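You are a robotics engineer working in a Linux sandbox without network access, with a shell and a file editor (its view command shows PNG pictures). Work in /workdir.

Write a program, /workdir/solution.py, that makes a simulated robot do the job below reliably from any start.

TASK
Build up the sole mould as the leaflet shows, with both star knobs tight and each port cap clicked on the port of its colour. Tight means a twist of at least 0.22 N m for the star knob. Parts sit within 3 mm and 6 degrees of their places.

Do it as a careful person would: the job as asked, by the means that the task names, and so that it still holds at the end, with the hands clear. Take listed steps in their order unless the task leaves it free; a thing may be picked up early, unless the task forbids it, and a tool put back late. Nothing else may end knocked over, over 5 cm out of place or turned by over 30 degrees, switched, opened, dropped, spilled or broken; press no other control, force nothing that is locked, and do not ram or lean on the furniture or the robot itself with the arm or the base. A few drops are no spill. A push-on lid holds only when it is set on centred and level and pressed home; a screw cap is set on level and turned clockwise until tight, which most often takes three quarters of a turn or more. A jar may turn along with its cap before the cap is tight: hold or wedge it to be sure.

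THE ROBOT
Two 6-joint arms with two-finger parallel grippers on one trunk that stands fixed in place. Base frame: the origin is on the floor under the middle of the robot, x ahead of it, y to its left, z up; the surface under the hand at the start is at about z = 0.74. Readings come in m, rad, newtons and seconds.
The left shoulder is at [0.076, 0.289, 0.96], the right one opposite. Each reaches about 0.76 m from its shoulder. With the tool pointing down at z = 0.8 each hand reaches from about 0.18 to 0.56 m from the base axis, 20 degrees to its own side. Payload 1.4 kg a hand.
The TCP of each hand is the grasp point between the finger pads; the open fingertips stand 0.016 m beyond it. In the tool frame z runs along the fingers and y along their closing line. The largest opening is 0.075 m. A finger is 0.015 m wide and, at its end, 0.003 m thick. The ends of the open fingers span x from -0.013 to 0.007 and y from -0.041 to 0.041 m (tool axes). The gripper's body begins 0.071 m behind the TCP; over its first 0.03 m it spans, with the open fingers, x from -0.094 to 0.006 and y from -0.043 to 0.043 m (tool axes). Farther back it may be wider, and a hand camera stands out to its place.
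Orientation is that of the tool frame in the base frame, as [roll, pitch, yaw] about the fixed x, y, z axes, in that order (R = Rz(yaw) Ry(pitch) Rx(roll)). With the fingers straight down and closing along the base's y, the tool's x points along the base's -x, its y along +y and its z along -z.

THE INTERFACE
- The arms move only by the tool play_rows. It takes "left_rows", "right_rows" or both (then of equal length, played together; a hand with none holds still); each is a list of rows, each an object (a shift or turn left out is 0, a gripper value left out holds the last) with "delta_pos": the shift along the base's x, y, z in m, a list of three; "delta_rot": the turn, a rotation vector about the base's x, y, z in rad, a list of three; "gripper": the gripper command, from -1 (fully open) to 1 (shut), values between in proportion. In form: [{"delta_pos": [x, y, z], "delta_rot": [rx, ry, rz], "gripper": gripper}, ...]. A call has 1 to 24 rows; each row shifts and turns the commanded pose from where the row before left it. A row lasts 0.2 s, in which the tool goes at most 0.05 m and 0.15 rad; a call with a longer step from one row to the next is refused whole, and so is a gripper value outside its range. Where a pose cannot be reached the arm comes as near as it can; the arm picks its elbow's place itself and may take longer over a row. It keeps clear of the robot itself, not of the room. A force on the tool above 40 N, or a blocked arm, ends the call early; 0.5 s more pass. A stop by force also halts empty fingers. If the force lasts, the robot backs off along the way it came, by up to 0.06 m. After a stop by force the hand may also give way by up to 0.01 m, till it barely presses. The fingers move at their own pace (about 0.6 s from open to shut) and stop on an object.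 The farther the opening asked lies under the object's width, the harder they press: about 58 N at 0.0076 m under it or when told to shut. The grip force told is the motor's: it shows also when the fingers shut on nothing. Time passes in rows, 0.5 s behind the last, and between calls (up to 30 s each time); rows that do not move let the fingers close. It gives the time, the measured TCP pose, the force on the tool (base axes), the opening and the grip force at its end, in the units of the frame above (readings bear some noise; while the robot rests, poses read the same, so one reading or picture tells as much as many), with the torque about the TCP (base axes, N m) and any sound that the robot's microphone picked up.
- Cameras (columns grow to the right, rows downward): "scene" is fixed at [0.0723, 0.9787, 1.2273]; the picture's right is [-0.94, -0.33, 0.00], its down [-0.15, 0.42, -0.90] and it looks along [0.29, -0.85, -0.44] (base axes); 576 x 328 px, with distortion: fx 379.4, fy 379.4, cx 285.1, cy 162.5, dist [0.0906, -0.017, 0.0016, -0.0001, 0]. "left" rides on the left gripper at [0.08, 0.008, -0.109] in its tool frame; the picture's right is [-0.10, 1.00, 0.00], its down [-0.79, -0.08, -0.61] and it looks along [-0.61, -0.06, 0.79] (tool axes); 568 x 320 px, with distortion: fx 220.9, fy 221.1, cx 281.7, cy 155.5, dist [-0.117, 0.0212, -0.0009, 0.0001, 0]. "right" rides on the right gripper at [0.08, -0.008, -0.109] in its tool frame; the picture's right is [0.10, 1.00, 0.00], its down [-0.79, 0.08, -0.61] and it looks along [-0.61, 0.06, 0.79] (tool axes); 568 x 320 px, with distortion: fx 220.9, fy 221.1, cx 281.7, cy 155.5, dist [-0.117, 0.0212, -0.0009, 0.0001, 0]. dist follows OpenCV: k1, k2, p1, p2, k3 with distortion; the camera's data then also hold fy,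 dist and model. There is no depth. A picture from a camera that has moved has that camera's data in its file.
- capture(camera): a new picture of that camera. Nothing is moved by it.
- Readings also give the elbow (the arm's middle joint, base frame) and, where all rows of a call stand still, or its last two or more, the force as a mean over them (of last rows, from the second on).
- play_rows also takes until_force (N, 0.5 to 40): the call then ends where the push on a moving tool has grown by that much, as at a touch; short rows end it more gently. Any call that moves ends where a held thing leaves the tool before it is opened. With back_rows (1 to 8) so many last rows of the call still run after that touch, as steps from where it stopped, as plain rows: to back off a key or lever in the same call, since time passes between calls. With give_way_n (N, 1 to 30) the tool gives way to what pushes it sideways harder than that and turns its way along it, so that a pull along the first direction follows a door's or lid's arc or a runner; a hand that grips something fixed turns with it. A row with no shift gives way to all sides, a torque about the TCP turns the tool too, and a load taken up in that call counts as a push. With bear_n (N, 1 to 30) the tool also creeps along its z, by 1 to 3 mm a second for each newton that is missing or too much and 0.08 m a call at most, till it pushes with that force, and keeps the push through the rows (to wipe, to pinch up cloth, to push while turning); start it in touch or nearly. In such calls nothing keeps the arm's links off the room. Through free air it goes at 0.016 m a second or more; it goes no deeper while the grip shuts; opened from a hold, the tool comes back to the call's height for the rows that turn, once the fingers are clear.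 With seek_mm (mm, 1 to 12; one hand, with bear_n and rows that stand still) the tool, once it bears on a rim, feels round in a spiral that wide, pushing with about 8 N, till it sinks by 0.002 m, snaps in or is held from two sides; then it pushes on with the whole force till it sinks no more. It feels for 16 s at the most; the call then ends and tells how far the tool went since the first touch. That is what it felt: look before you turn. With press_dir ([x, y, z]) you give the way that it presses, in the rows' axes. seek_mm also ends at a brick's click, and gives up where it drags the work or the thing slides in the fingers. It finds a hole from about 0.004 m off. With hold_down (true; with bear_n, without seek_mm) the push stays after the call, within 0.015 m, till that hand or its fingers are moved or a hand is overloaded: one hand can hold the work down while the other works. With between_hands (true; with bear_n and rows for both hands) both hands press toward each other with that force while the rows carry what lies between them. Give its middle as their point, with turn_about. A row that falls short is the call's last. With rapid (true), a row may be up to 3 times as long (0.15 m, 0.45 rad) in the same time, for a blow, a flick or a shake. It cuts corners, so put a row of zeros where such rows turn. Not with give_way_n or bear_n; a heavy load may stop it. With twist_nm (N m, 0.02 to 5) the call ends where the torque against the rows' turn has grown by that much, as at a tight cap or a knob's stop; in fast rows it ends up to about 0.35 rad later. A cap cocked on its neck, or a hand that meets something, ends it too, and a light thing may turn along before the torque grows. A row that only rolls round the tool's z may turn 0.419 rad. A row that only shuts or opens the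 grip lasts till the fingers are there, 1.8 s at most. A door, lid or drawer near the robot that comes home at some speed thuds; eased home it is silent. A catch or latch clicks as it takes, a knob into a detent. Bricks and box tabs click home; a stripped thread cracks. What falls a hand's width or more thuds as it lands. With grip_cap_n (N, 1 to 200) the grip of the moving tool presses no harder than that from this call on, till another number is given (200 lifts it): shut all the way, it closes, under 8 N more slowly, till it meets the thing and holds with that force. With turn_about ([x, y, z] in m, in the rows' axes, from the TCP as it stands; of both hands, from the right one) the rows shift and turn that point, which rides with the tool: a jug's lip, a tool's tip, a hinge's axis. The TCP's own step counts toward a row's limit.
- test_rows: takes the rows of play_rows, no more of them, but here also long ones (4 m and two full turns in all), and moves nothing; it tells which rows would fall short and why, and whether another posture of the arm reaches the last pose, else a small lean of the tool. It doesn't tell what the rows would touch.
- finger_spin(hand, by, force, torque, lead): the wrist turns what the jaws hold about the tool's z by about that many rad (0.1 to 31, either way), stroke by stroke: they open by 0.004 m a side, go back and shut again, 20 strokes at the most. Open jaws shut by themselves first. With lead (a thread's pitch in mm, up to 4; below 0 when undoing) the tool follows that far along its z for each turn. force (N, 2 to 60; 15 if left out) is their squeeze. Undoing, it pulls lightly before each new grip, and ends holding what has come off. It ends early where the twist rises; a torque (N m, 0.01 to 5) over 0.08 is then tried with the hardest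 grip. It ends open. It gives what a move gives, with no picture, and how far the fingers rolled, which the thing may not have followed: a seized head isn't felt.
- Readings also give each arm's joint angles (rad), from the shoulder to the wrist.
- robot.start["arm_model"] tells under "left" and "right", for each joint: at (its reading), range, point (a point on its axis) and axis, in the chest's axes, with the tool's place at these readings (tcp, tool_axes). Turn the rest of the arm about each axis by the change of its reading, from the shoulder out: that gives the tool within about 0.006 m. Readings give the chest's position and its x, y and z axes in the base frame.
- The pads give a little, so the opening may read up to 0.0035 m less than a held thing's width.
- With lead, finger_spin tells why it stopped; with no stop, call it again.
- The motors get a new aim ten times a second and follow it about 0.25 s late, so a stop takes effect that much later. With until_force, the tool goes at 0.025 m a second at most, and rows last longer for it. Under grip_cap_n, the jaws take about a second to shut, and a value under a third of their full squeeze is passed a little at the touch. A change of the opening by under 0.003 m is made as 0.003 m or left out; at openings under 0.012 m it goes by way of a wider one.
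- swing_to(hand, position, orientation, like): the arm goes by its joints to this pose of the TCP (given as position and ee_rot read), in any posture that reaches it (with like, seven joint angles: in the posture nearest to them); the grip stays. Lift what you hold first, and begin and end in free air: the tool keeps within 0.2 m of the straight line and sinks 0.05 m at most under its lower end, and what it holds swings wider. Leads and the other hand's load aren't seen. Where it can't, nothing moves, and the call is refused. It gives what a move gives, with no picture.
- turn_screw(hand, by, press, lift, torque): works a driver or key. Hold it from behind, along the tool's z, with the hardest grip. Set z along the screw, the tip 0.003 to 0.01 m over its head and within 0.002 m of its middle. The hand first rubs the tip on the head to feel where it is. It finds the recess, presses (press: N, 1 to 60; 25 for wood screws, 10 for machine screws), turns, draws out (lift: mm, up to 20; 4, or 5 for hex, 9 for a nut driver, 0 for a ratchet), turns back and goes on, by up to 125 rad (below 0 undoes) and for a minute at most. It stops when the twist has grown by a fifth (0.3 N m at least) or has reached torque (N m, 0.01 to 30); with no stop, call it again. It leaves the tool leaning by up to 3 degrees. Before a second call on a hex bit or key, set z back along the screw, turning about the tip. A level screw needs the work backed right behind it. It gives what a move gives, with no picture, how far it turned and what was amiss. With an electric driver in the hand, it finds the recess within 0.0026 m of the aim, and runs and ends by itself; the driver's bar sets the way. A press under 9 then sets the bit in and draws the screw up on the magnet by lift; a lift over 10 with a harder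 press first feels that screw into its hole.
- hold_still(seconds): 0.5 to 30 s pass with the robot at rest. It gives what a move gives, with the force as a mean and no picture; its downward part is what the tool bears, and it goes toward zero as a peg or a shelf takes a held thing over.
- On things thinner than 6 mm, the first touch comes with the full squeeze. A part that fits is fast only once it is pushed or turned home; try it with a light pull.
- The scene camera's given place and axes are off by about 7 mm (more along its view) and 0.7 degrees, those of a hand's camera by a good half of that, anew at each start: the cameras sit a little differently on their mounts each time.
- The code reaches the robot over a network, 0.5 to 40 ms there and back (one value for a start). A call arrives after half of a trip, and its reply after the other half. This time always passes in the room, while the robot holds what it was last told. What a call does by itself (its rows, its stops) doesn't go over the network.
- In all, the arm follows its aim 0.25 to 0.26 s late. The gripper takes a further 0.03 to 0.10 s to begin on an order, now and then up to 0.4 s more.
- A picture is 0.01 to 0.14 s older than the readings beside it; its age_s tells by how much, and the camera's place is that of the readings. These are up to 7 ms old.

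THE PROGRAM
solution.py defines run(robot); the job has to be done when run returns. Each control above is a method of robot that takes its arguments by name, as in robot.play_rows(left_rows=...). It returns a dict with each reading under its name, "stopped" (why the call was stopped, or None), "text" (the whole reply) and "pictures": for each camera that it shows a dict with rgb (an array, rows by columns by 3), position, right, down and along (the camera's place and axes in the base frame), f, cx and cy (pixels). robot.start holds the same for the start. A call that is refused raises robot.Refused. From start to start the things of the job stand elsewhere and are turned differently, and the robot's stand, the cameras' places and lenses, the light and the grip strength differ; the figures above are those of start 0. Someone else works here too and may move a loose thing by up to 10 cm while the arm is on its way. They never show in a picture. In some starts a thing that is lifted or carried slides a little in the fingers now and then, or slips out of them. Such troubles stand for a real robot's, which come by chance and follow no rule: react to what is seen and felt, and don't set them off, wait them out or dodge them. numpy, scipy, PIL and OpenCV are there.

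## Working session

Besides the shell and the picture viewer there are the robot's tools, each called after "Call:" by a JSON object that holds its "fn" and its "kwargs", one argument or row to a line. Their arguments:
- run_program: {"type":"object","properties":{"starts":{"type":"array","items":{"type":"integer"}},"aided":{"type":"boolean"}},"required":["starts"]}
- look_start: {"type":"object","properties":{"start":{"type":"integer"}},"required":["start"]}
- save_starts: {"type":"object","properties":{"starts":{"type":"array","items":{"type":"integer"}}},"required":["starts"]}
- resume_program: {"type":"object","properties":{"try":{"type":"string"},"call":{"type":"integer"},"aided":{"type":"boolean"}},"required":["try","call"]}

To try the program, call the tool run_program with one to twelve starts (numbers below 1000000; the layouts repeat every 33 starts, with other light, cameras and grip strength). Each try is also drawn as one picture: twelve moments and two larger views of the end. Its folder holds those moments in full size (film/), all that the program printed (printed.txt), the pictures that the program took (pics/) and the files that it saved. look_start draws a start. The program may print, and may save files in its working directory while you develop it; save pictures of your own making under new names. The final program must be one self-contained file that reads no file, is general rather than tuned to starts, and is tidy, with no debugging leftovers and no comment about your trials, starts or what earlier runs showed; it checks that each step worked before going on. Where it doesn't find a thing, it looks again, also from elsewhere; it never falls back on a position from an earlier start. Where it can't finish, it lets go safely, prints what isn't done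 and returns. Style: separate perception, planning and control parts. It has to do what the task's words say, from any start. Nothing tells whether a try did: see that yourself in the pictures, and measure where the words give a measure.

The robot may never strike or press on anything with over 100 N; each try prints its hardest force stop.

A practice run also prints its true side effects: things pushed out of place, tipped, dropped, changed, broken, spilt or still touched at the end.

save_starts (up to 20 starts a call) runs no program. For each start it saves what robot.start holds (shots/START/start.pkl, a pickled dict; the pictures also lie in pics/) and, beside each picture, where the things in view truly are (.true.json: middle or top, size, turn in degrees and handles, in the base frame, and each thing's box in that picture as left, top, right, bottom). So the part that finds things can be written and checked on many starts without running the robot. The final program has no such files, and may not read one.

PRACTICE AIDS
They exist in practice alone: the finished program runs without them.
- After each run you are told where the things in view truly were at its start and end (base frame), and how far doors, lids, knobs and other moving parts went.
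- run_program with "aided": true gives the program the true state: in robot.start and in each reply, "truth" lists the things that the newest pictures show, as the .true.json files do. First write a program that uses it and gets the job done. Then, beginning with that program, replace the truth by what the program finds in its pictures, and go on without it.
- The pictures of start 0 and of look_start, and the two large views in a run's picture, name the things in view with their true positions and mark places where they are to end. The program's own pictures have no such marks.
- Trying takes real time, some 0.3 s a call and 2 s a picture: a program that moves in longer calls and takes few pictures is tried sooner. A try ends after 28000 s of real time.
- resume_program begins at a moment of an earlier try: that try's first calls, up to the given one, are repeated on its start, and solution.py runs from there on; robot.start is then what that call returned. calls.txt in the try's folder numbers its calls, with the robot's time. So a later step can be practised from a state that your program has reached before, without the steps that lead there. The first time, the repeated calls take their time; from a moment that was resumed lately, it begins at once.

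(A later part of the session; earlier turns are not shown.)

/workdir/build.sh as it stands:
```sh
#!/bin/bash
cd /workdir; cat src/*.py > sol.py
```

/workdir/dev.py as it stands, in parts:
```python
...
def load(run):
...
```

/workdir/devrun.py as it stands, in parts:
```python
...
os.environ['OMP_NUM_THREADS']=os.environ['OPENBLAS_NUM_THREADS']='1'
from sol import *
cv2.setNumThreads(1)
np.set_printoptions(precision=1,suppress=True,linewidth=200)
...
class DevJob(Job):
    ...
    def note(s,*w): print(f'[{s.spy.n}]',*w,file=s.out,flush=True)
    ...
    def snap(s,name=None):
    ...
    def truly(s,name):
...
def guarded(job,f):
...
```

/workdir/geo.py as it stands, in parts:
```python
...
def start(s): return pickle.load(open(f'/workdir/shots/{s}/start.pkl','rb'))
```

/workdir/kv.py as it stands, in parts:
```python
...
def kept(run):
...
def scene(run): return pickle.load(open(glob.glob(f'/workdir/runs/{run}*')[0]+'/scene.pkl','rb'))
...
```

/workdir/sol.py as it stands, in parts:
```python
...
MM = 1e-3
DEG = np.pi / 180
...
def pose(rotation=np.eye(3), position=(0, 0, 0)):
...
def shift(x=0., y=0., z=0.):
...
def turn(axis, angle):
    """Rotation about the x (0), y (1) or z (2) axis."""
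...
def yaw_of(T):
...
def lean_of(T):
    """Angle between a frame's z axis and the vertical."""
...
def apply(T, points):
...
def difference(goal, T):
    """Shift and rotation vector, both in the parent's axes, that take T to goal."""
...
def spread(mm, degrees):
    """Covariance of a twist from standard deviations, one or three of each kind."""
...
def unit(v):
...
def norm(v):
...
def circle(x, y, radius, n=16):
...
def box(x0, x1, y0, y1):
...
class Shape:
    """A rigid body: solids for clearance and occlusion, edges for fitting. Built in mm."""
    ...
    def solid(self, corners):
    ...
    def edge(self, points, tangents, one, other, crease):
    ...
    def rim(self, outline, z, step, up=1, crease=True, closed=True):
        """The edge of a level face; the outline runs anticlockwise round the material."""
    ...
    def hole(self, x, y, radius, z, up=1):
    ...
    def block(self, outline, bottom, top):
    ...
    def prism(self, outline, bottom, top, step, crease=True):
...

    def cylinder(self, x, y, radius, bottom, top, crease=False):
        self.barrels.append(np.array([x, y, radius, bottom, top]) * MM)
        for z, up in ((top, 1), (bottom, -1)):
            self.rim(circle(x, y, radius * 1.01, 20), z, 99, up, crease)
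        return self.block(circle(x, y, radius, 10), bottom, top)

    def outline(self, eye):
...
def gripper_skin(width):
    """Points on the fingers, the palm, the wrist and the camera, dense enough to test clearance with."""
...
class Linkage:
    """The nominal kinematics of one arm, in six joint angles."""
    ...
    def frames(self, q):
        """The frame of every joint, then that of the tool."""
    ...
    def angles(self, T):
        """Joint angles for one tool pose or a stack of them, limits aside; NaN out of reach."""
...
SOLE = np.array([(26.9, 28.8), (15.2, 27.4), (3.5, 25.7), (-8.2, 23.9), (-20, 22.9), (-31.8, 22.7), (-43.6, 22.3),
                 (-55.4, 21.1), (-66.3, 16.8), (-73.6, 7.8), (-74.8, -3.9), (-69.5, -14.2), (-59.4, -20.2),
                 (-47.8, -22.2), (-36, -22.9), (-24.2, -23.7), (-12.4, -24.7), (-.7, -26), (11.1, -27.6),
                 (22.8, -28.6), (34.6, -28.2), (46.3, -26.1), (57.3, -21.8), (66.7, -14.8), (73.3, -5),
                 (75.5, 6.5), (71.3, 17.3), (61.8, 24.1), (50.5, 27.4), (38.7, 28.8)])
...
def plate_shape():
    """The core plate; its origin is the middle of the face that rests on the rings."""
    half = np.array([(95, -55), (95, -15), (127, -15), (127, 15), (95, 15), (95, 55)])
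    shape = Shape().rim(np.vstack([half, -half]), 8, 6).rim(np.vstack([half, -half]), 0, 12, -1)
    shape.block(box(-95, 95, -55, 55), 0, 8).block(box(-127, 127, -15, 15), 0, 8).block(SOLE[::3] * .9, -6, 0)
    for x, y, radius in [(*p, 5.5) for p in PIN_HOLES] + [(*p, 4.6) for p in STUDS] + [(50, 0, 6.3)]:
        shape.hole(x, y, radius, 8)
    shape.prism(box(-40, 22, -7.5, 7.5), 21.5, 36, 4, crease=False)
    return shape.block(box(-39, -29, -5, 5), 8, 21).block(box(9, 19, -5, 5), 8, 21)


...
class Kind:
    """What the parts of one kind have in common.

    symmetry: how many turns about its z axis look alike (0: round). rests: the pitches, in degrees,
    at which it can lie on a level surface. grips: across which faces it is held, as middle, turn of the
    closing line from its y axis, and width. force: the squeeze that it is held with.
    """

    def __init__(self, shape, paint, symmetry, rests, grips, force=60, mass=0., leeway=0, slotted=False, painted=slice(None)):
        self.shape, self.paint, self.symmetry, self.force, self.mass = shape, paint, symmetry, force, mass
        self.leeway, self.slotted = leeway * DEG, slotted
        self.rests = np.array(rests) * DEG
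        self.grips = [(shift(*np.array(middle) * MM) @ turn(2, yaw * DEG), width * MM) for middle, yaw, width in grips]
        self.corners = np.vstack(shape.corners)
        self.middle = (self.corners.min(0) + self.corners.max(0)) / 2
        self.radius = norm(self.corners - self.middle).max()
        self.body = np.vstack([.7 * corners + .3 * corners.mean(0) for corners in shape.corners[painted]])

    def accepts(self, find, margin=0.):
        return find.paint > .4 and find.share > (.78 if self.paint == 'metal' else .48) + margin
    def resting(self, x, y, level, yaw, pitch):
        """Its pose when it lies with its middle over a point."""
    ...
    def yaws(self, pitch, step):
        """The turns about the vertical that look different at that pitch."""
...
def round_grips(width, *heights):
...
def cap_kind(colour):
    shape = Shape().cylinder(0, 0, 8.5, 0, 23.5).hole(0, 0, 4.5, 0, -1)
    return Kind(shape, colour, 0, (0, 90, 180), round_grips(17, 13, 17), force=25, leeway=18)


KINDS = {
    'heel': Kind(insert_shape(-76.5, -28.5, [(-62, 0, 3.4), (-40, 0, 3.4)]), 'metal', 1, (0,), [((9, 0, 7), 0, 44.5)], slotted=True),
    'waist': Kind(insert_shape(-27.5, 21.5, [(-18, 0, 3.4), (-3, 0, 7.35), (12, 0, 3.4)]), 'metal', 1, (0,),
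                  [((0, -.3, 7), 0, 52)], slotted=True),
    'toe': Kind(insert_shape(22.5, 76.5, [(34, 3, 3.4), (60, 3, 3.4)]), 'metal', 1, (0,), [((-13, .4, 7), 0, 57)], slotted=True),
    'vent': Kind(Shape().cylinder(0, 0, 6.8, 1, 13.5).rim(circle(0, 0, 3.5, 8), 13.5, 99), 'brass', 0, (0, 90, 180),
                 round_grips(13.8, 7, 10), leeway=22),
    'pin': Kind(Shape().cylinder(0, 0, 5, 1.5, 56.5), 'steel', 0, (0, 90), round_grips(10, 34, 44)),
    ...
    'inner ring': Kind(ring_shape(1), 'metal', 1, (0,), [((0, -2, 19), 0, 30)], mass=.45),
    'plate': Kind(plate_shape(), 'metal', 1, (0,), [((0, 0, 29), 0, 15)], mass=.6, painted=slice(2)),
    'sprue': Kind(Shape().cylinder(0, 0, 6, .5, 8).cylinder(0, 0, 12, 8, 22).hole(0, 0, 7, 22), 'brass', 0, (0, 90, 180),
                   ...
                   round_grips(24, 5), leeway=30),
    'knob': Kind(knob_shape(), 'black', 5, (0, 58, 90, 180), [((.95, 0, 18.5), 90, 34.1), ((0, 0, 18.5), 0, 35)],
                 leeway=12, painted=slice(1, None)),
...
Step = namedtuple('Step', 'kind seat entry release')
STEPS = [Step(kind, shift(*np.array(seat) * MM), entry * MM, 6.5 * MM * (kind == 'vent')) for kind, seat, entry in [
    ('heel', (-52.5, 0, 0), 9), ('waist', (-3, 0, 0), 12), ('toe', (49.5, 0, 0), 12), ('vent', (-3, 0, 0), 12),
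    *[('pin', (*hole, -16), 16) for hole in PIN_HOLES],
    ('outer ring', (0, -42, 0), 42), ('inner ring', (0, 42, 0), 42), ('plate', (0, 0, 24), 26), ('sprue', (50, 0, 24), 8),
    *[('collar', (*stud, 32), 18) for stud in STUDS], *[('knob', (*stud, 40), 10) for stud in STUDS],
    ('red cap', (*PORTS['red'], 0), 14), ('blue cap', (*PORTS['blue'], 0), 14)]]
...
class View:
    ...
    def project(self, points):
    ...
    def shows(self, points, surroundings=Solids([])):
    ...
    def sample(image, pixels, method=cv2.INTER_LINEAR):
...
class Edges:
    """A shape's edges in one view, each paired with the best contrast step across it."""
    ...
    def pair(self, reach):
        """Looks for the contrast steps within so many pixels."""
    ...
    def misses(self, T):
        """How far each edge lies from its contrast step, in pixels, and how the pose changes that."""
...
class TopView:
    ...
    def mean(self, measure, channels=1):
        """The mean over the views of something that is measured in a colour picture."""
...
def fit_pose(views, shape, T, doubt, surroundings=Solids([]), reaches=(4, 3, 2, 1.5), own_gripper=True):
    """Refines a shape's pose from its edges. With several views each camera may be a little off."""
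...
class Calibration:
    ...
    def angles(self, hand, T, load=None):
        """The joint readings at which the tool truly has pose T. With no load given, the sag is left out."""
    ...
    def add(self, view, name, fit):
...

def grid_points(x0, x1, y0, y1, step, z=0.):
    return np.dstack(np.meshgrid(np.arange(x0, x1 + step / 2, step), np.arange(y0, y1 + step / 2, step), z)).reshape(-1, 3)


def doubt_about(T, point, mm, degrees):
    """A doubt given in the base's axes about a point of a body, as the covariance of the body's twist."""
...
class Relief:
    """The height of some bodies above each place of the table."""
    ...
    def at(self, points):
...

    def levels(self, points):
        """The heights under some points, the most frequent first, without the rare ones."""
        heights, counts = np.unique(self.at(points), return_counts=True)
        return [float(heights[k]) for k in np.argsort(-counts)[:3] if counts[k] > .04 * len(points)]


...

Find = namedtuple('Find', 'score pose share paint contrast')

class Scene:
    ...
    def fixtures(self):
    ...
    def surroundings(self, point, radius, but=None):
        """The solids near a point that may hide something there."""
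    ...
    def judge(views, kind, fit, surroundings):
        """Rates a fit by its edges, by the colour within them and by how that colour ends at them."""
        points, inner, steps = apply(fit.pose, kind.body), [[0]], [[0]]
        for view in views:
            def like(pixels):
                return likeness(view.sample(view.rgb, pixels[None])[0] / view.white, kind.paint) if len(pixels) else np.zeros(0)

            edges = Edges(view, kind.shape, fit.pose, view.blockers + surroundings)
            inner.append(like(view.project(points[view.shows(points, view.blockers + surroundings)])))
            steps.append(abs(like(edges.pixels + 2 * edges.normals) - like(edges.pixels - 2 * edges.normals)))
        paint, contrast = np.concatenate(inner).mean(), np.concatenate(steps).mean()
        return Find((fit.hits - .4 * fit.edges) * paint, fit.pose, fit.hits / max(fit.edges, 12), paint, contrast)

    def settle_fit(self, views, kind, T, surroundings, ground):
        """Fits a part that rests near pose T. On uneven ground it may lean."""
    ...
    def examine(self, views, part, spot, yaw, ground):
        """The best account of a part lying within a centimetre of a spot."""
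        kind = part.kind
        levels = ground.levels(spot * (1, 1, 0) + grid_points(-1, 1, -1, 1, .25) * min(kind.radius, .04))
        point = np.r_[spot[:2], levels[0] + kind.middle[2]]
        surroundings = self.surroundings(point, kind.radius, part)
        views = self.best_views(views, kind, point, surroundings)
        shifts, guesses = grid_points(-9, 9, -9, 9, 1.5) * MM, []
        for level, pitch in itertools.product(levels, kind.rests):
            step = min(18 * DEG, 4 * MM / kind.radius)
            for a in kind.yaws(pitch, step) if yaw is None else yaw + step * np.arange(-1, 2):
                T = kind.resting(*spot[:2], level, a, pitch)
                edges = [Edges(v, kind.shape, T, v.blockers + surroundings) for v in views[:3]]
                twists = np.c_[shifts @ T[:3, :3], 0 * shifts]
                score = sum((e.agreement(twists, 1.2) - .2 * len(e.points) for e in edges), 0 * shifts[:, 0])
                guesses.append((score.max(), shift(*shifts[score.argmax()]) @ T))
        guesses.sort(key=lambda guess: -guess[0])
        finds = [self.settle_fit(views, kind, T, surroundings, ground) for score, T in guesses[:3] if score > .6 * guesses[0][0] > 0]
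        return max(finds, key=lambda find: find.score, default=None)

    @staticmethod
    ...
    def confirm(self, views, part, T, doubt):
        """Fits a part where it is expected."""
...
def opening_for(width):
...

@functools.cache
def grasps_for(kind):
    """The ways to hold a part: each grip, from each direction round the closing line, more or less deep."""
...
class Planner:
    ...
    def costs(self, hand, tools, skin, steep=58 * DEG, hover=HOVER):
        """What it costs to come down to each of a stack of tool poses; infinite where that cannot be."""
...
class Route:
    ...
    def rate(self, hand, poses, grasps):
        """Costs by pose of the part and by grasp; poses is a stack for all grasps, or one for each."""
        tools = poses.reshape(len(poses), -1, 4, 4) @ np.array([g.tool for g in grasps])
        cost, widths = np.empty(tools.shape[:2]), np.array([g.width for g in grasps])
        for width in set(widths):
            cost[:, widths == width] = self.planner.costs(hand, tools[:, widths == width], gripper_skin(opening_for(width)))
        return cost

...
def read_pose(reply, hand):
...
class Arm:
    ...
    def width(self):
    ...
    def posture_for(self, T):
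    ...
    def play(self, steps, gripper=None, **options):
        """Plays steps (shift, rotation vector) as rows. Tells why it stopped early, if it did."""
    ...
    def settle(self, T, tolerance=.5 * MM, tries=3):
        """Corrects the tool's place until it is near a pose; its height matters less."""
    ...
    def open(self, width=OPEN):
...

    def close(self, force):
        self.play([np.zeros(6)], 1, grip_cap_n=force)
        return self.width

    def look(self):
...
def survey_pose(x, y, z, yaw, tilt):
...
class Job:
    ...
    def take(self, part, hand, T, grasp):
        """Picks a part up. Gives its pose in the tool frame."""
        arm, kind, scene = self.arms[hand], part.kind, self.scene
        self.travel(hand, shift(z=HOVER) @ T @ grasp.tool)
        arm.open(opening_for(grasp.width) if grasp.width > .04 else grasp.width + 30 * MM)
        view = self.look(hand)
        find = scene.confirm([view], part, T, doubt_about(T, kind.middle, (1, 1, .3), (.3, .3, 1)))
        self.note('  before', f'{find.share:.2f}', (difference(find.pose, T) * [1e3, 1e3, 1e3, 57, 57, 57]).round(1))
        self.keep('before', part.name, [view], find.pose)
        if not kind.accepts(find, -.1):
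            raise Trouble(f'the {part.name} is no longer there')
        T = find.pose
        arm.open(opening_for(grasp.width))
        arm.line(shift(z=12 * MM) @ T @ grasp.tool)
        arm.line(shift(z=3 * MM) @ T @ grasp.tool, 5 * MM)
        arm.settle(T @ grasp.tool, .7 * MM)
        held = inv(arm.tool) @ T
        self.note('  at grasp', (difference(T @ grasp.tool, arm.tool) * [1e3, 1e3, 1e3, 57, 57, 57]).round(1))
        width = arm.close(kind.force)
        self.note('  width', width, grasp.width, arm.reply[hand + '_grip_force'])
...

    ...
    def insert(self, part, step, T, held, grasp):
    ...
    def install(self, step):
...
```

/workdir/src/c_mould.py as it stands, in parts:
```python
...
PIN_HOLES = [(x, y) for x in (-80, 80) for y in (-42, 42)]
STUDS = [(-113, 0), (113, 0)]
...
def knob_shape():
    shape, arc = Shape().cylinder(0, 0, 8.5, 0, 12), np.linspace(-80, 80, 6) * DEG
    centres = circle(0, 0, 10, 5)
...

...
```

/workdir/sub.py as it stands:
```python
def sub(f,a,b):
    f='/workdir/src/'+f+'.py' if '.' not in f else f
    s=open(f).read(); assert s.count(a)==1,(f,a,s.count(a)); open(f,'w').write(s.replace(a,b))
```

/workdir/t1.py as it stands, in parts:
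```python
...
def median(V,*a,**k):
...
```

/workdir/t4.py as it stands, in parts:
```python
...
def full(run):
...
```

View /workdir/v/b.png

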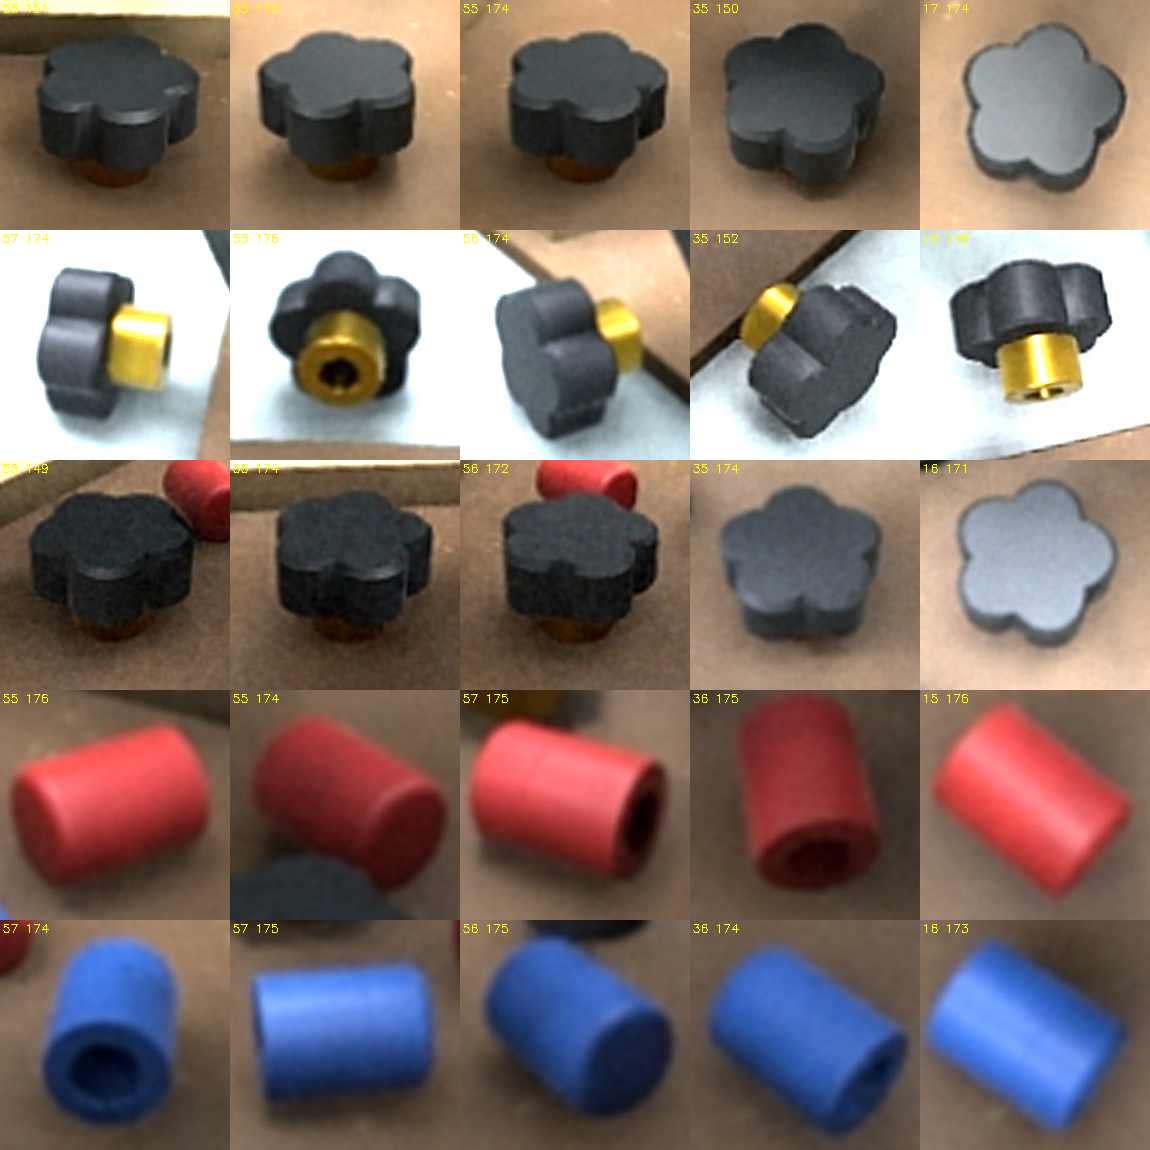

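View /workdir/v/a.png

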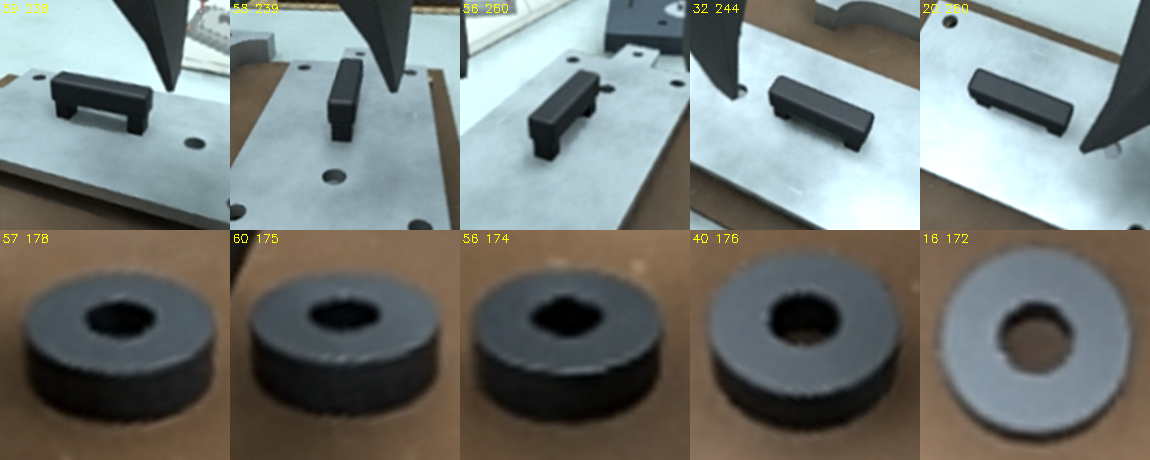

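```bash
cd /workdir && export OMP_NUM_THREADS=1 OPENBLAS_NUM_THREADS=1; python - <<'EOF'
from sub import sub
sub('b_robot','''    def cylinder(self, x, y, radius, bottom, top, crease=False):
        self.barrels.append(np.array([x, y, radius, bottom, top]) * MM)
        for z, up in ((top, 1), (bottom, -1)):
            self.rim(circle(x, y, radius * 1.01, 20), z, 99, up, crease)
        return self.block(circle(x, y, radius, 10), bottom, top)
''','''    def cylinder(self, radius, bottom, top, lower=(0, 0), upper=(0, 0), x=0, y=0):
        """A cylinder whose ends may be chamfered, each by a width and a height."""
        profile = [(0, bottom), (radius - lower[0], bottom), (radius, bottom + lower[1]),
                   (radius, top - upper[1]), (radius - upper[0], top), (0, top)]
        profile = np.array(list(dict.fromkeys(profile)), float)
        normals, ring = unit(np.diff(profile, axis=0))[:, ::-1] * (1, -1), circle(0, 0, 1, 8 + 2 * int(radius))
        for (r, z), *faces in zip(profile[1:-1], normals, normals[1:]):
            self.edge(np.c_[r * ring + (x, y), z + 0 * ring[:, 0]], np.c_[ring[:, ::-1] * (-1, 1), 0 * ring[:, 0]],
                      *(np.c_[out * ring, up + 0 * ring[:, 0]] for out, up in faces), False)
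        self.barrels.append(np.array([x, y, radius, bottom + lower[1], top - upper[1]]) * MM)
        return self.solid([(*p, z) for r, z in profile[1:-1] for p in circle(x, y, r, 10)])
''')
s=open('src/c_mould.py').read()
s=s.replace('cylinder(0, 0, ','cylinder(')
open('src/c_mould.py','w').write(s)
EOF
./build.sh; cat > w5.py <<'EOF'
from kv import *
def knob(rb,zb,rc,rl,top,ch):
    shape, arc = Shape().cylinder(rb, 0, zb, (.5,.5)), np.linspace(-75, 75, 6) * DEG
    centres = circle(0, 0, rc, 5)
    outline = np.array([c + rl*1.02 * np.array([np.cos(k * 72 * DEG + a), np.sin(k * 72 * DEG + a)]) for k, c in enumerate(centres) for a in arc])
    shape.rim(outline, top-ch, 99, 1, False).rim(outline, zb+ch, 99, -1, False)
    for centre in centres:
        shape.barrels.append(np.r_[centre, rl, zb+ch, top-ch] * MM); shape.block(circle(*centre, rl, 8), zb, top)
    return shape.block(centres, zb, top).hole(0, 0, 4, 0, -1)
def plate(x0,x1,w,z0,z1,hx,hr):
    half = np.array([(95, -55), (95, -15), (127, -15), (127, 15), (95, 15), (95, 55)])
    shape = Shape().rim(np.vstack([half, -half]), 8, 6).rim(np.vstack([half, -half]), 0, 12, -1)
    shape.block(box(-95, 95, -55, 55), 0, 8).block(box(-127, 127, -15, 15), 0, 8)
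    for x, y, radius in [(*p, 5.5) for p in PIN_HOLES] + [(*p, 4.6) for p in STUDS] + [(hx, 0, hr)]: shape.hole(x, y, radius, 8)
    return shape.prism(box(x0,x1,-w,w), z0, z1, 3, crease=False)
M={'pin':(lambda r,a,b:Shape().cylinder(r,0,58,(1,1),(a,b)),[5,1.5,3]),
 'vent':(lambda r,h,a,d:Shape().cylinder(r,0,h,(a,a),(a,a)).rim(circle(0,0,d,10),h,99),[6.8,13.6,.7,3.4]),
 'sprue':(lambda r,R,z,a,b,f:Shape().cylinder(r,0,z,(a,a)).cylinder(R,z,22,(0,0),(b,b)).hole(0,0,f,22),[6,12,8,1.5,.5,7]),
 'collar':(lambda r,h,d:Shape().cylinder(r,0,h).hole(0,0,d,h),[12,8,4.5]),
 'cap':(lambda r,h,a,d:Shape().cylinder(r,0,h,(0,0),(a,a)).hole(0,0,d,0,-1),[8.5,23.5,1,4.7]),
 'knob':(knob,[8.5,12,10,8,25,.6]),'plate':(plate,[-40,22,7.5,21.5,36,50,6.3])}
data={}
for run in ('015_start0','015_start26'):
    sc=scene(run)
    for n,tag,name,V,T in kept(run):
        key=name.split()[-1]
        if key not in sys.argv[1:]: continue
        part=[p for p in sc.parts if p.name==name and p.pose is not None and np.allclose(p.pose,T)][0]
        X=apply(T,part.kind.middle); S=sc.surroundings(X,part.kind.radius,part)
        if name=='vent' and run=='015_start0': V=V[:4]
        f=sc.examine(V,part,X,None if key!='plate' else yaw_of(T),Relief(sc.fixtures())); f2=sc.confirm(V,part,T,spread(1,1))
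        print(run,name,round(f.share,2),round(f2.share,2),round(lean_of(f.pose)/DEG),round(lean_of(T)/DEG))
        data.setdefault(key,[]).append((V,(f if f.score>f2.score else f2).pose,S))
for key,D in data.items():
    make,p=M[key]; p=np.array(p,float)
    def q(p):
        sh=make(*p); tot=n=0
        for V,T,S in D:
            T=fit_pose(V,sh,T,doubt_about(T,(0,0,0),(1,1,.3),(.5,.5,3)),S,(2,1.5)).pose
            for v in V:
                U=fit_pose([v],sh,T,spread(.3,.05),S,(1.5,)).pose; e=Edges(v,sh,U,v.blockers+S).pair(1.5)
                if len(e.points): tot+=(np.exp(-.5*(e.misses(U)[0]/.3)**2)*(e.strength>3)).sum(); n+=len(e.points)
        return tot/n
    best=q(p); b0=best
    for step in (.6,.3,.15):
        for k in range(len(p)):
            for sgn in (1,-1):
                while True:
                    p2=p.copy(); p2[k]+=sgn*step*(.5 if k==0 and key!='plate' else 1)
                    if key!='plate' and p2[k]<=0: break
                    v=q(p2)
                    if v<=best+.001: break
                    p,best=p2,v
    print(key,p.round(2).tolist(),round(b0,3),round(best,3),flush=True)
EOF
python w5.py pin vent sprue collar cap & python w5.py knob plate; wait
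```

```text
015_start0 vent 0.78 0.79 0 0
015_start0 pin 0.79 0.8 0 0
015_start0 sprue 0.5 0.79 180 0
015_start0 collar 0.91 0.92 0 0
015_start26 vent 0.62 0.63 0 0
015_start26 pin 0.77 0.77 0 0
015_start26 sprue 0.72 0.27 180 0
015_start26 collar 0.8 0.76 0 0
015_start26 red cap 0.59 0.63 90 90
015_start26 blue cap 0.59 0.59 90 90
vent [6.95, 12.85, 0.4, 3.55] 0.486 0.567
pin [5.0, 1.5, 3.15] 0.583 0.615
sprue [5.85, 12.0, 8.0, 1.8, 0.2, 7.0] 0.532 0.573
collar [11.85, 8.0, 4.65] 0.653 0.717
015_start0 plate 0.32 0.82 0 0
015_start0 knob 0.63 0.63 0 0
015_start26 plate 0.9 0.9 0 0
015_start26 knob 0.53 0.59 90 90
015_start26 knob 0.53 0.54 0 0
plate [-39.4, 20.95, 7.65, 21.2, 34.95, 50.0, 6.3] 0.694 0.753
cap [8.8, 23.05, 0.1, 4.85] 0.384 0.53
knob [8.95, 10.95, 10.0, 8.0, 25.0, 0.6] 0.404 0.516
```

```bash
cd /workdir && export OMP_NUM_THREADS=1 OPENBLAS_NUM_THREADS=1; python - <<'EOF'
from sub import sub
sub('c_mould',"block(SOLE[::3] * .9, -6, 0)","block(SOLE[::3] * .9, -8, 0)")
sub('c_mould',"box(-40, 22, -7.5, 7.5), 21.5, 36, 4","box(-39.5, 21, -7.7, 7.7), 21.2, 35, 3")
sub('c_mould','''    shape, arc = Shape().cylinder(8.5, 0, 12), np.linspace(-80, 80, 6) * DEG
    centres = circle(0, 0, 10, 5)
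    outline = np.array([c + 8 * np.array([np.cos(k * 72 * DEG + a), np.sin(k * 72 * DEG + a)])
                        for k, c in enumerate(centres) for a in arc])
    shape.rim(outline, 24.4, 99, 1, False).rim(outline, 12, 99, -1, False)
    for centre in centres:
        shape.barrels.append(np.r_[centre, 8, 12, 25] * MM)
        shape.block(circle(*centre, 8, 8), 12, 25)
    return shape.block(centres, 12, 25).hole(0, 0, 4, 0, -1)
''','''    shape, arc = Shape().cylinder(9, 0, 11, (.5, .5)), np.linspace(-75, 75, 6) * DEG
    centres = circle(0, 0, 10, 5)
    outline = np.array([c + 8.15 * np.array([np.cos(k * 72 * DEG + a), np.sin(k * 72 * DEG + a)])
                        for k, c in enumerate(centres) for a in arc])
    shape.rim(outline, 24.4, 99, 1, False).rim(outline, 11.6, 99, -1, False)
    for centre in centres:
        shape.barrels.append(np.r_[centre, 8, 11.6, 24.4] * MM)
        shape.block(circle(*centre, 8, 8), 11, 25)
    return shape.block(centres, 11, 25).hole(0, 0, 4, 0, -1)
''')
sub('c_mould',"Shape().cylinder(8.5, 0, 23.5).hole(0, 0, 4.5, 0, -1)","Shape().cylinder(8.85, 0, 23.2, upper=(.6, .6)).hole(0, 0, 4.85, 0, -1)")
sub('c_mould',"round_grips(17, 13, 17), force=25, leeway=18)","round_grips(17.7, 13, 17), leeway=18, ends=(0, 23.2, 6.8))")
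sub('c_mould',"Shape().cylinder(6.8, 1, 13.5).rim(circle(0, 0, 3.5, 8), 13.5, 99)","Shape().cylinder(6.95, 0, 13.2, (1, 1), (.5, .5)).rim(circle(0, 0, 3.6, 10), 13.2, 99)")
sub('c_mould',"round_grips(13.8, 7, 10), leeway=22)","round_grips(13.8, 7, 10), leeway=22, ends=(13.2, 0, 5.2))")
sub('c_mould',"Shape().cylinder(5, 1.5, 56.5)","Shape().cylinder(5, 0, 58, (1.3, 2), (1.5, 3))")
sub('c_mould',"Shape().cylinder(6, .5, 8).cylinder(12, 8, 22).hole(0, 0, 7, 22)","Shape().cylinder(5.9, 0, 8, (1.8, 1.8)).cylinder(12, 8, 22).hole(0, 0, 7, 22)")
sub('c_mould',"Shape().cylinder(12, 0, 8).hole(0, 0, 4.5, 8).hole(0, 0, 4.5, 0, -1)","Shape().cylinder(11.9, 0, 8).hole(0, 0, 4.65, 8).hole(0, 0, 4.65, 0, -1)")
sub('c_mould',"[((0, 0, 29), 0, 15)], mass=.6, painted=slice(2))","[((0, 0, 28), 0, 15.6)], mass=.6, painted=slice(2), props=(5, 0))")
sub('c_mould',"[((.95, 0, 18.5), 90, 34.1), ((0, 0, 18.5), 0, 35)]","[((.95, 0, 18), 90, 34.1), ((0, 0, 18), 0, 35)]")
sub('c_mould','''    closing line from its y axis, and width. force: the squeeze that it is held with.
    """

    def __init__(self, shape, paint, symmetry, rests, grips, force=60, mass=0., leeway=0, slotted=False, painted=slice(None)):
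        self.shape, self.paint, self.symmetry, self.force, self.mass = shape, paint, symmetry, force, mass
        self.leeway, self.slotted = leeway * DEG, slotted
''','''    closing line from its y axis, and width. leeway: how far it may lean when it is let go and still right itself.
    props: how high above the surface it may lie. ends: the heights of the end with a spot in its middle and of
    the plain end, and a radius outside that spot. painted: which of its solids have the paint.
    """

    def __init__(self, shape, paint, symmetry, rests, grips, mass=0., leeway=0, props=(0,), ends=None, slotted=False,
                 painted=slice(None)):
        self.shape, self.paint, self.symmetry, self.mass = shape, paint, symmetry, mass
        self.leeway, self.props, self.ends, self.slotted = leeway * DEG, np.array(props) * MM, ends, slotted
''')
sub('c_mould',"np.array(seat) * MM), entry * MM, 6.5 * MM * (kind == 'vent'))","np.array(seat) * MM), entry * MM, 6.5 * MM * (kind == 'vent'))")
sub('c_mould',"('plate', (0, 0, 24), 26)","('plate', (0, 0, 24), 24)")
sub('c_mould',"('collar', (*stud, 32), 18)","('collar', (*stud, 32), 16)")
sub('c_mould',"('knob', (*stud, 40), 10)","('knob', (*stud, 40), 8)")
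# perception
sub('e_scene','''        paint, contrast = np.concatenate(inner).mean(), np.concatenate(steps).mean()
        return Find((fit.hits - .4 * fit.edges) * paint, fit.pose, fit.hits / max(fit.edges, 12), paint, contrast)
''','''        paint, contrast = np.concatenate(inner).mean(), np.concatenate(steps).mean()
        ends = sum(end_evidence(view, kind, fit.pose, view.blockers + surroundings) for view in views) if kind.ends else 0
        return Find((fit.hits - .4 * fit.edges + 10 * ends) * paint, fit.pose, fit.hits / max(fit.edges, 12), paint, contrast, ends)
''')
sub('e_scene',"'score pose share paint contrast'","'score pose share paint contrast ends'")
sub('e_scene','''def grid_points(''','''def end_evidence(view, kind, T, blockers):
    """How clearly a picture shows the spotted and the plain end of a round part where pose T has them: 1 at best."""
    spotted, plain, radius = kind.ends
    evidence = 0
    for z, other, sign in ((spotted, plain, 1), (plain, spotted, -1)):
        points = apply(T, np.c_[np.vstack([circle(0, 0, 1.2, 4), circle(0, 0, radius, 12)]), np.full(16, z)] * MM)
        away = view.camera[:3, 3] - points[0]
        sharpness = np.sign(z - other) * (T[:3, 2] @ away) / norm(away) ** 2 * radius * MM * view.focal[0]
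        if sharpness > 2 and view.shows(points, blockers).mean() > .85:
            colours = np.log(view.sample(view.rgb, view.project(points)[None])[0] + 12.)
            unlike = norm(colours[:4].mean(0) - np.median(colours[4:], 0))
            evidence += sign * np.clip(unlike / .3 - 1, -1, 1) * min(1, (sharpness - 2) / 2.5)
    return evidence


def grid_points(''')
sub('e_scene','''        for level, pitch in itertools.product(levels, kind.rests):
            step = min(18 * DEG, 4 * MM / kind.radius)
            for a in kind.yaws(pitch, step) if yaw is None else yaw + step * np.arange(-1, 2):
                T = kind.resting(*spot[:2], level, a, pitch)
''','''        for level, prop, pitch in itertools.product(levels, kind.props, kind.rests):
            step = min(18 * DEG, 4 * MM / kind.radius)
            for a in kind.yaws(pitch, step) if yaw is None else yaw + np.add.outer((0, np.pi), (-step, 0, step)).ravel():
                T = kind.resting(*spot[:2], level + prop, a, pitch)
''')
sub('e_scene','''                guesses.append((score.max(), shift(*shifts[score.argmax()]) @ T))
        guesses.sort(key=lambda guess: -guess[0])
        finds = [self.settle_fit(views, kind, T, surroundings, ground) for score, T in guesses[:3] if score > .6 * guesses[0][0] > 0]
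        return max(finds, key=lambda find: find.score, default=None)
''','''                T = shift(*shifts[score.argmax()]) @ T
                if ground.bears(kind, T, 5 * MM):
                    guesses.append((score.max(), T))
        guesses.sort(key=lambda guess: -guess[0])
        finds = [self.settle_fit(views, kind, T, surroundings, ground) for score, T in guesses[:3] if score > .6 * guesses[0][0] > 0]
        if kind.ends:
            over = shift(*kind.middle) @ turn(1, np.pi) @ shift(*-kind.middle)
            finds += [self.settle_fit(views, kind, find.pose @ over, surroundings, ground) for find in finds[:1]]
        return max(finds, key=lambda find: find.score, default=None)
''')
sub('e_scene','''    def levels(self, points):''','''    def bears(self, kind, T, margin):
        """Whether a part in that pose lies on the relief, neither in it nor above it, if its place may be off by a margin."""
        corners = apply(T, kind.corners)
        heights = self.at(corners + np.c_[circle(0, 0, margin, 8), np.zeros(8)][:, None])
        gap = corners[:, 2] - heights
        return gap.min() < kind.props[0] + 3 * MM and (kind.radius > .02 or gap.max(0).min() > -3 * MM)

    def levels(self, points):''')
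sub('f_planning',"cost[:, widths == width] = self.planner.costs(hand, tools[:, widths == width], gripper_skin(opening_for(width)))","cost[:, widths == width] = self.planner.costs(hand, tools[:, widths == width], closing_skin(width))")
sub('f_planning','''@functools.cache
def grasps_for''','''def closing_skin(width):
    """The gripper, opened for a part of that width, and the room that its fingertips sweep as they close."""
    tips = [skin[skin[:, 2] > 0] for skin in (gripper_skin(width), gripper_skin((width + opening_for(width)) / 2))]
    return np.vstack([gripper_skin(opening_for(width)), *tips])


@functools.cache
def grasps_for''')
sub('g_control','''    def close(self, force):
        self.play([np.zeros(6)], 1, grip_cap_n=force)
        return self.width
''','''    def close(self):
        self.play([np.zeros(6)], 1, grip_cap_n=60)
        return self.width

    def press(self, force, seconds=1., **options):
        """Creeps straight down till the tool bears on something with that force."""
        here, lower = (self.linkage.frames(self.posture_for(shift(z=z) @ self.tool))[-1] for z in (0, -5 * MM))
        self.play([np.zeros(6)] * round(seconds / .2), bear_n=force, press_dir=unit(lower[:3, 3] - here[:3, 3]).tolist(), **options)
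''')
sub('h_job',"arm.close(kind.force)","arm.close()")
EOF
./build.sh
cat > solution.py <<'EOF'
import sys; sys.path.insert(0,'/workdir')
from devrun import *
def run(robot):
    job=DevJob(robot,('014_start0',241))
    plan=[(0,0),(3,0),(0,-3.5)]
    def push(part,step,goal):
        arm=job.arms[part.hand]; off=shift(*np.array(plan.pop(0))*MM)
        def say(w): job.note(w,(difference(arm.tool,goal)*[1e3,1e3,1e3,57,57,57]),arm.reply[arm.hand+'_wrist_force'],arm.reply.get(arm.hand+'_mean force'),arm.reply['clock'])
        arm.settle(shift(z=step.entry+1.5*MM)@off@goal,.4*MM,4); say('X start')
        arm.press(10,seek_mm=6); say('X seek')
        arm.play([np.zeros(6)]*5); say('X wait')
        arm.press(15,2); say('X press')
        arm.play([np.zeros(6)]*5); say('X wait')
        arm.open(.03); say('X open')
    job.push_in=push
    def f():
        for step in STEPS[4:7]:
            job.install(step); job.truly(step.kind); job.snap()
    guarded(job,f)
EOF
```

```text
(no output)
```

Call:
{"fn": "resume_program", "kwargs": {
  "try": "runs/014_start0",
  "call": 241,
  "aided": true
}}

```text
start 0: the program crashed; ended at 294 s after 0 calls; force stops 0; side effects: none; picture: runs/016_start0/film.png
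truly, at the start (base frame, m): mould base middle [0.417, 0.159, 0.775], turned 19.0 degrees; outer side ring middle [0.284, 0.432, 0.76], turned -91.0 degrees; inner side ring middle [0.357, 0.485, 0.76], turned 86.0 degrees; core plate middle [0.474, 0.429, 0.774], turned -91.0 degrees; heel insert middle [0.256, -0.055, 0.754], turned -180.0 degrees; waist insert middle [0.312, -0.15, 0.754], turned -90.0 degrees; toe insert middle [0.314, -0.248, 0.754], turned -139.0 degrees; vent plug middle [0.351, -0.025, 0.755], turned 126.0 degrees; guide pin middle [0.515, -0.05, 0.777], turned -90.0 degrees; guide pin middle [0.515, -0.092, 0.777], turned -90.0 degrees; guide pin middle [0.515, -0.134, 0.777], turned -90.0 degrees; guide pin middle [0.515, -0.176, 0.777], turned -90.0 degrees; sprue bush middle [0.515, -0.235, 0.765], turned -90.0 degrees; clamp collar middle [0.385, -0.098, 0.752], turned -90.0 degrees; clamp collar middle [0.567, -0.186, 0.744], turned -56.0 degrees; star knob middle [0.435, -0.024, 0.76], turned 116.0 degrees
truly, at the end (base frame, m): mould base middle [0.417, 0.159, 0.775], turned 19.0 degrees; outer side ring middle [0.284, 0.432, 0.76], turned -91.0 degrees; inner side ring middle [0.357, 0.485, 0.76], turned 86.0 degrees; core plate middle [0.474, 0.429, 0.774], turned -91.0 degrees; heel insert middle [0.368, 0.142, 0.768], turned 19.0 degrees; waist insert middle [0.414, 0.158, 0.768], turned 19.0 degrees; toe insert middle [0.463, 0.176, 0.768], turned 19.0 degrees; vent plug middle [0.414, 0.158, 0.769], turned 146.0 degrees; guide pin middle [0.515, -0.05, 0.777], turned -90.0 degrees; guide pin middle [0.515, -0.092, 0.777], turned -90.0 degrees; guide pin middle [0.515, -0.134, 0.777], turned -90.0 degrees; guide pin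 middle [0.515, -0.176, 0.777], turned -90.0 degrees; sprue bush middle [0.515, -0.235, 0.765], turned -90.0 degrees; clamp collar middle [0.385, -0.098, 0.752], turned -90.0 degrees; clamp collar middle [0.567, -0.186, 0.744], turned -56.0 degrees; star knob middle [0.435, -0.024, 0.76], turned 116.0 degrees
Traceback (most recent call last):
  File "solution.py", line 4, in run
    job=DevJob(robot,('014_start0',241))
  File "/workdir/devrun.py", line 23, in __init__
    run,n=resume; d=pickle.load(open(glob.glob(f'/workdir/runs/{run}*')[0]+f'/snap{n}.pkl','rb'))
                    ~~~~~~~~~~~^^^^^^^^^^^^^^^^^^^^^^^^^^^^^^^^^^^^^^^^^^^^^^^^^^^^^^^^^^^^^^^^^^
TypeError: Find.__new__() missing 1 required positional argument: 'ends'
```

```bash
cd /workdir && python - <<'EOF'
from sub import sub
sub('devrun.py',"cv2.setNumThreads(1)","cv2.setNumThreads(1); Find.__new__.__defaults__=(0,)")
sub('dev.py',"from sol import *","from sol import *\nFind.__new__.__defaults__=(0,)")
EOF
OMP_NUM_THREADS=1 python - <<'EOF'
import sys; sys.path.insert(0,'/workdir')
from devrun import *
d=pickle.load(open('runs/014_start0/snap241.pkl','rb')); print(d.keys())
sc=d['scene']
for p in sc.parts: p.kind=KINDS[p.name]
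print([(p.name,None if p.pose is None else (p.pose[:3,3]*1e3).round()) for p in sc.parts if p.name in('knob','vent')])
sc=pickle.load(open('runs/015_start0/scene.pkl','rb'))
print([(p.name,None if p.pose is None else (p.pose[:3,3]*1e3).round()) for p in sc.parts if p.name in('knob','vent')])
EOF
```

```text
dict_keys(['scene', 'working'])
[('vent', array([408., 164., 767.])), ('knob', None), ('knob', array([ 447., -129.,  748.]))]
[('vent', array([348., -19., 747.])), ('knob', None), ('knob', array([ 447., -129.,  748.]))]
```

Call:
{"fn": "resume_program", "kwargs": {
  "try": "runs/014_start0",
  "call": 241,
  "aided": true
}}

```text
start 0: the program ran to its end; ended at 364 s after 37 calls; force stops 0; side effects: md base is still touched; picture: runs/017_start0/film.png
truly, at the start (base frame, m): mould base middle [0.417, 0.159, 0.775], turned 19.0 degrees; outer side ring middle [0.284, 0.432, 0.76], turned -91.0 degrees; inner side ring middle [0.357, 0.485, 0.76], turned 86.0 degrees; core plate middle [0.474, 0.429, 0.774], turned -91.0 degrees; heel insert middle [0.256, -0.055, 0.754], turned -180.0 degrees; waist insert middle [0.312, -0.15, 0.754], turned -90.0 degrees; toe insert middle [0.314, -0.248, 0.754], turned -139.0 degrees; vent plug middle [0.351, -0.025, 0.755], turned 126.0 degrees; guide pin middle [0.515, -0.05, 0.777], turned -90.0 degrees; guide pin middle [0.515, -0.092, 0.777], turned -90.0 degrees; guide pin middle [0.515, -0.134, 0.777], turned -90.0 degrees; guide pin middle [0.515, -0.176, 0.777], turned -90.0 degrees; sprue bush middle [0.515, -0.235, 0.765], turned -90.0 degrees; clamp collar middle [0.385, -0.098, 0.752], turned -90.0 degrees; clamp collar middle [0.567, -0.186, 0.744], turned -56.0 degrees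; star knob middle [0.435, -0.024, 0.76], turned 116.0 degrees
truly, at the end (base frame, m): mould base middle [0.417, 0.159, 0.775], turned 19.0 degrees; outer side ring middle [0.284, 0.432, 0.76], turned -91.0 degrees; inner side ring middle [0.357, 0.485, 0.76], turned 86.0 degrees; core plate middle [0.474, 0.429, 0.774], turned -91.0 degrees; heel insert middle [0.368, 0.142, 0.768], turned 19.0 degrees; waist insert middle [0.414, 0.158, 0.768], turned 19.0 degrees; toe insert middle [0.463, 0.176, 0.768], turned 19.0 degrees; vent plug middle [0.414, 0.158, 0.769], turned 146.0 degrees; guide pin middle [0.355, 0.093, 0.775], turned 157.0 degrees; guide pin middle [0.515, -0.092, 0.777], turned -90.0 degrees; guide pin middle [0.515, -0.134, 0.777], turned -90.0 degrees; guide pin middle [0.515, -0.176, 0.777], turned -90.0 degrees; sprue bush middle [0.515, -0.235, 0.765], turned -90.0 degrees; clamp collar middle [0.385, -0.098, 0.752], turned -90.0 degrees; clamp collar middle [0.567, -0.186, 0.744], turned -56.0 degrees; star knob middle [0.435, -0.024, 0.76], turned 116.0 degrees
EXC
```

```bash
cd /workdir && cut -c1-170 runs/017_start0/log.txt | sed 's/  */ /g' | tail -32; tail -9 runs/017_start0/texts.txt | cut -c1-520
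```

```text
[246] inspect pin 0.91 0.92 paint 0.98 lean 0 [-0.2 -0.2 0.2]
[246] pin right cost 0.2 tilt 7
[250] before 0.78 [ 0.4 0.8 -0. -0. 0. -0. ]
[256] at grasp [-0.2 0.8 0.9 0.3 -0.1 0.1]
[257] width 0.0086 0.01 57.8
[259] in hand 0.67 [ 0. 0. 0. -0. -0.8 -0. ] width 0.0086 base None
[264] in hand 0.80 [-0. 0. 0. -0. -0.3 -0. ] width 0.0085 base [ 0. 0.1 -0.1 0.1 0.2 0.1]
[266] in hand 0.87 [-0.1 -0. -0. 0. -0. 0. ] width 0.0085 base [ 1. -0.6 0.1 0.1 0.1 -0.1]
[269] over seat [ 0.2 -0.3 -1.9 0. 0.1 -0.2]
[269] X start [-0.2 0.3 17.9 -0. -0.1 0.2] [-2.0, -3.3, -0.3] None 336.3
[270] X seek [-1.4 -2.1 -2.1 1.5 -2.6 0.6] [-0.6, -1.6, 10.0] [-2.98, -0.99, 8.79] 355.0
[271] X wait [-1.3 -2.1 -2.1 1.4 -2.6 0.6] [-1.1, 0.3, 9.2] [-1.21, -0.56, 9.22] 356.5
[272] X press [-1.5 -1.9 -3.1 1.2 -3. 0.5] [-3.2, -1.9, 14.7] [-2.57, -2.16, 13.65] 359.0
[273] X wait [-1.5 -1.9 -3. 1.2 -3.1 0.5] [-2.9, -3.7, 14.7] [-2.93, -2.31, 14.74] 360.6
[274] X open [ -1.4 -1.2 -14. 1.5 -3.2 0.3] [-3.5, -1.9, 11.5] [-2.78, -2.48, 11.77] 361.5
[278] TRUE pin [-80.1 -42.2 13. ] z [-16. 42.] tilt 0 yaw 138.0 {'size': [0.01, 0.01, 0.058]}
[278] Traceback (most recent call last):
 File "/workdir/devrun.py", line 42, in guarded
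 try: f()
 ~^^
 File "solution.py", line 18, in f
 job.install(step); job.truly(step.kind); job.snap()
 ~~~~~~~~^^
 File "/workdir/devrun.py", line 30, in snap
 else: pickle.dump({k:v for k,v in s.__dict__.items() if k not in('spy','out','k','arms')},open(f'snap{s.spy.n}.pkl','wb')); s.note('snap')
 ~~~~~~~~~~~^^^^^^^^^^^^^^^^^^^^^^^^^^^^^^^^^^^^^^^^^^^^^^^^^^^^^^^^^^^^^^^^^^^^^^^^^^^^^^^^^^^^^^^^^^^^^^^^^^^^^^^^^
AttributeError: Can't get local object 'run.<locals>.push'

268 play_rows [('right_rows', 1)] None F[-1.8, -4.2, -0.1] M[0.03, -0.04, 0.03] w0.0085 | 
269 play_rows [('right_rows', 1)] None F[-2.0, -3.3, -0.3] M[-0.04, -0.01, -0.04] w0.0085 | 
270 play_rows [('right_rows', 5), ('bear_n', 10), ('press_dir', [-0.008615880722255479, 0.015651085045894617, -0.9998403921309342]), ('seek_mm', 6)] None F[-0.6, -1.6, 10.0] M[-0.12, 0.24, 0.03] w0.0086 | the right tool went since the first touch: [-0.0004, -0.0016, -0.0001]
271 play_rows [('right_rows', 5)] None F[-1.1, 0.3, 9.2] M[-0.14, 0.2, 0.05] w0.0086 | 
272 play_rows [('right_rows', 10), ('bear_n', 15), ('press_dir', [-0.009081689564234352, 0.015213388877977383, -0.9998430253364268])] None F[-3.2, -1.9, 14.7] M[-0.05, 0.41, 0.06] w0.0086 | 
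273 play_rows [('right_rows', 5)] None F[-2.9, -3.7, 14.7] M[0.01, 0.42, 0.03] w0.0086 | 
274 play_rows [('right_rows', 1)] None F[-3.5, -1.9, 11.5] M[-0.18, 0.17, 0.0] w0.0297 | 
276 play_rows [('right_rows', 1)] None F[-4.0, -4.2, 10.2] M[-0.08, 0.07, -0.07] w0.0238 | 
277 play_rows [('right_rows', 5)] None F[1.4, 2.9, -1.7] M[-0.1, -0.01, -0.13] w0.0238 | 
```

```bash
cd /workdir && cat > solution.py <<'EOF'
import sys; sys.path.insert(0,'/workdir')
from devrun import *
def run(robot):
    rng=np.random.default_rng(1); out={}
    for h,places in (('right',[(.36,-.2,.86,0,0),(.45,-.15,.87,60,10)]),('left',[(.36,.2,.88,0,0),(.42,.4,.88,-50,10)])):
        K=Linkage(h,robot.start['chest position']); C=read_pose(robot.start,h); r=robot.start; log=[]
        def go(T):
            nonlocal C,r
            d=difference(T,C); n=1+int(max(norm(d[:3])/.04,norm(d[3:])/.12))
            r=robot.play_rows(**{h+'_rows':[{'delta_pos':(d[:3]/n).tolist(),'delta_rot':(d[3:]/n).tolist()}]*n}); C=T
            log.append((C,{k:v for k,v in r.items() if k.startswith(h)}))
        for p in places:
            go(survey_pose(*p)); q0=K.angles(C)
            for k in range(30):
                go(K.frames(q0+rng.normal(size=6)*[.012,.012,.012,.03,.03,.03]*(1 if k%2 else .5))[-1])
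        out[h]=log
    pickle.dump((out,robot.start['chest position']),open('k.pkl','wb'))
EOF
```

```text
(no output)
```

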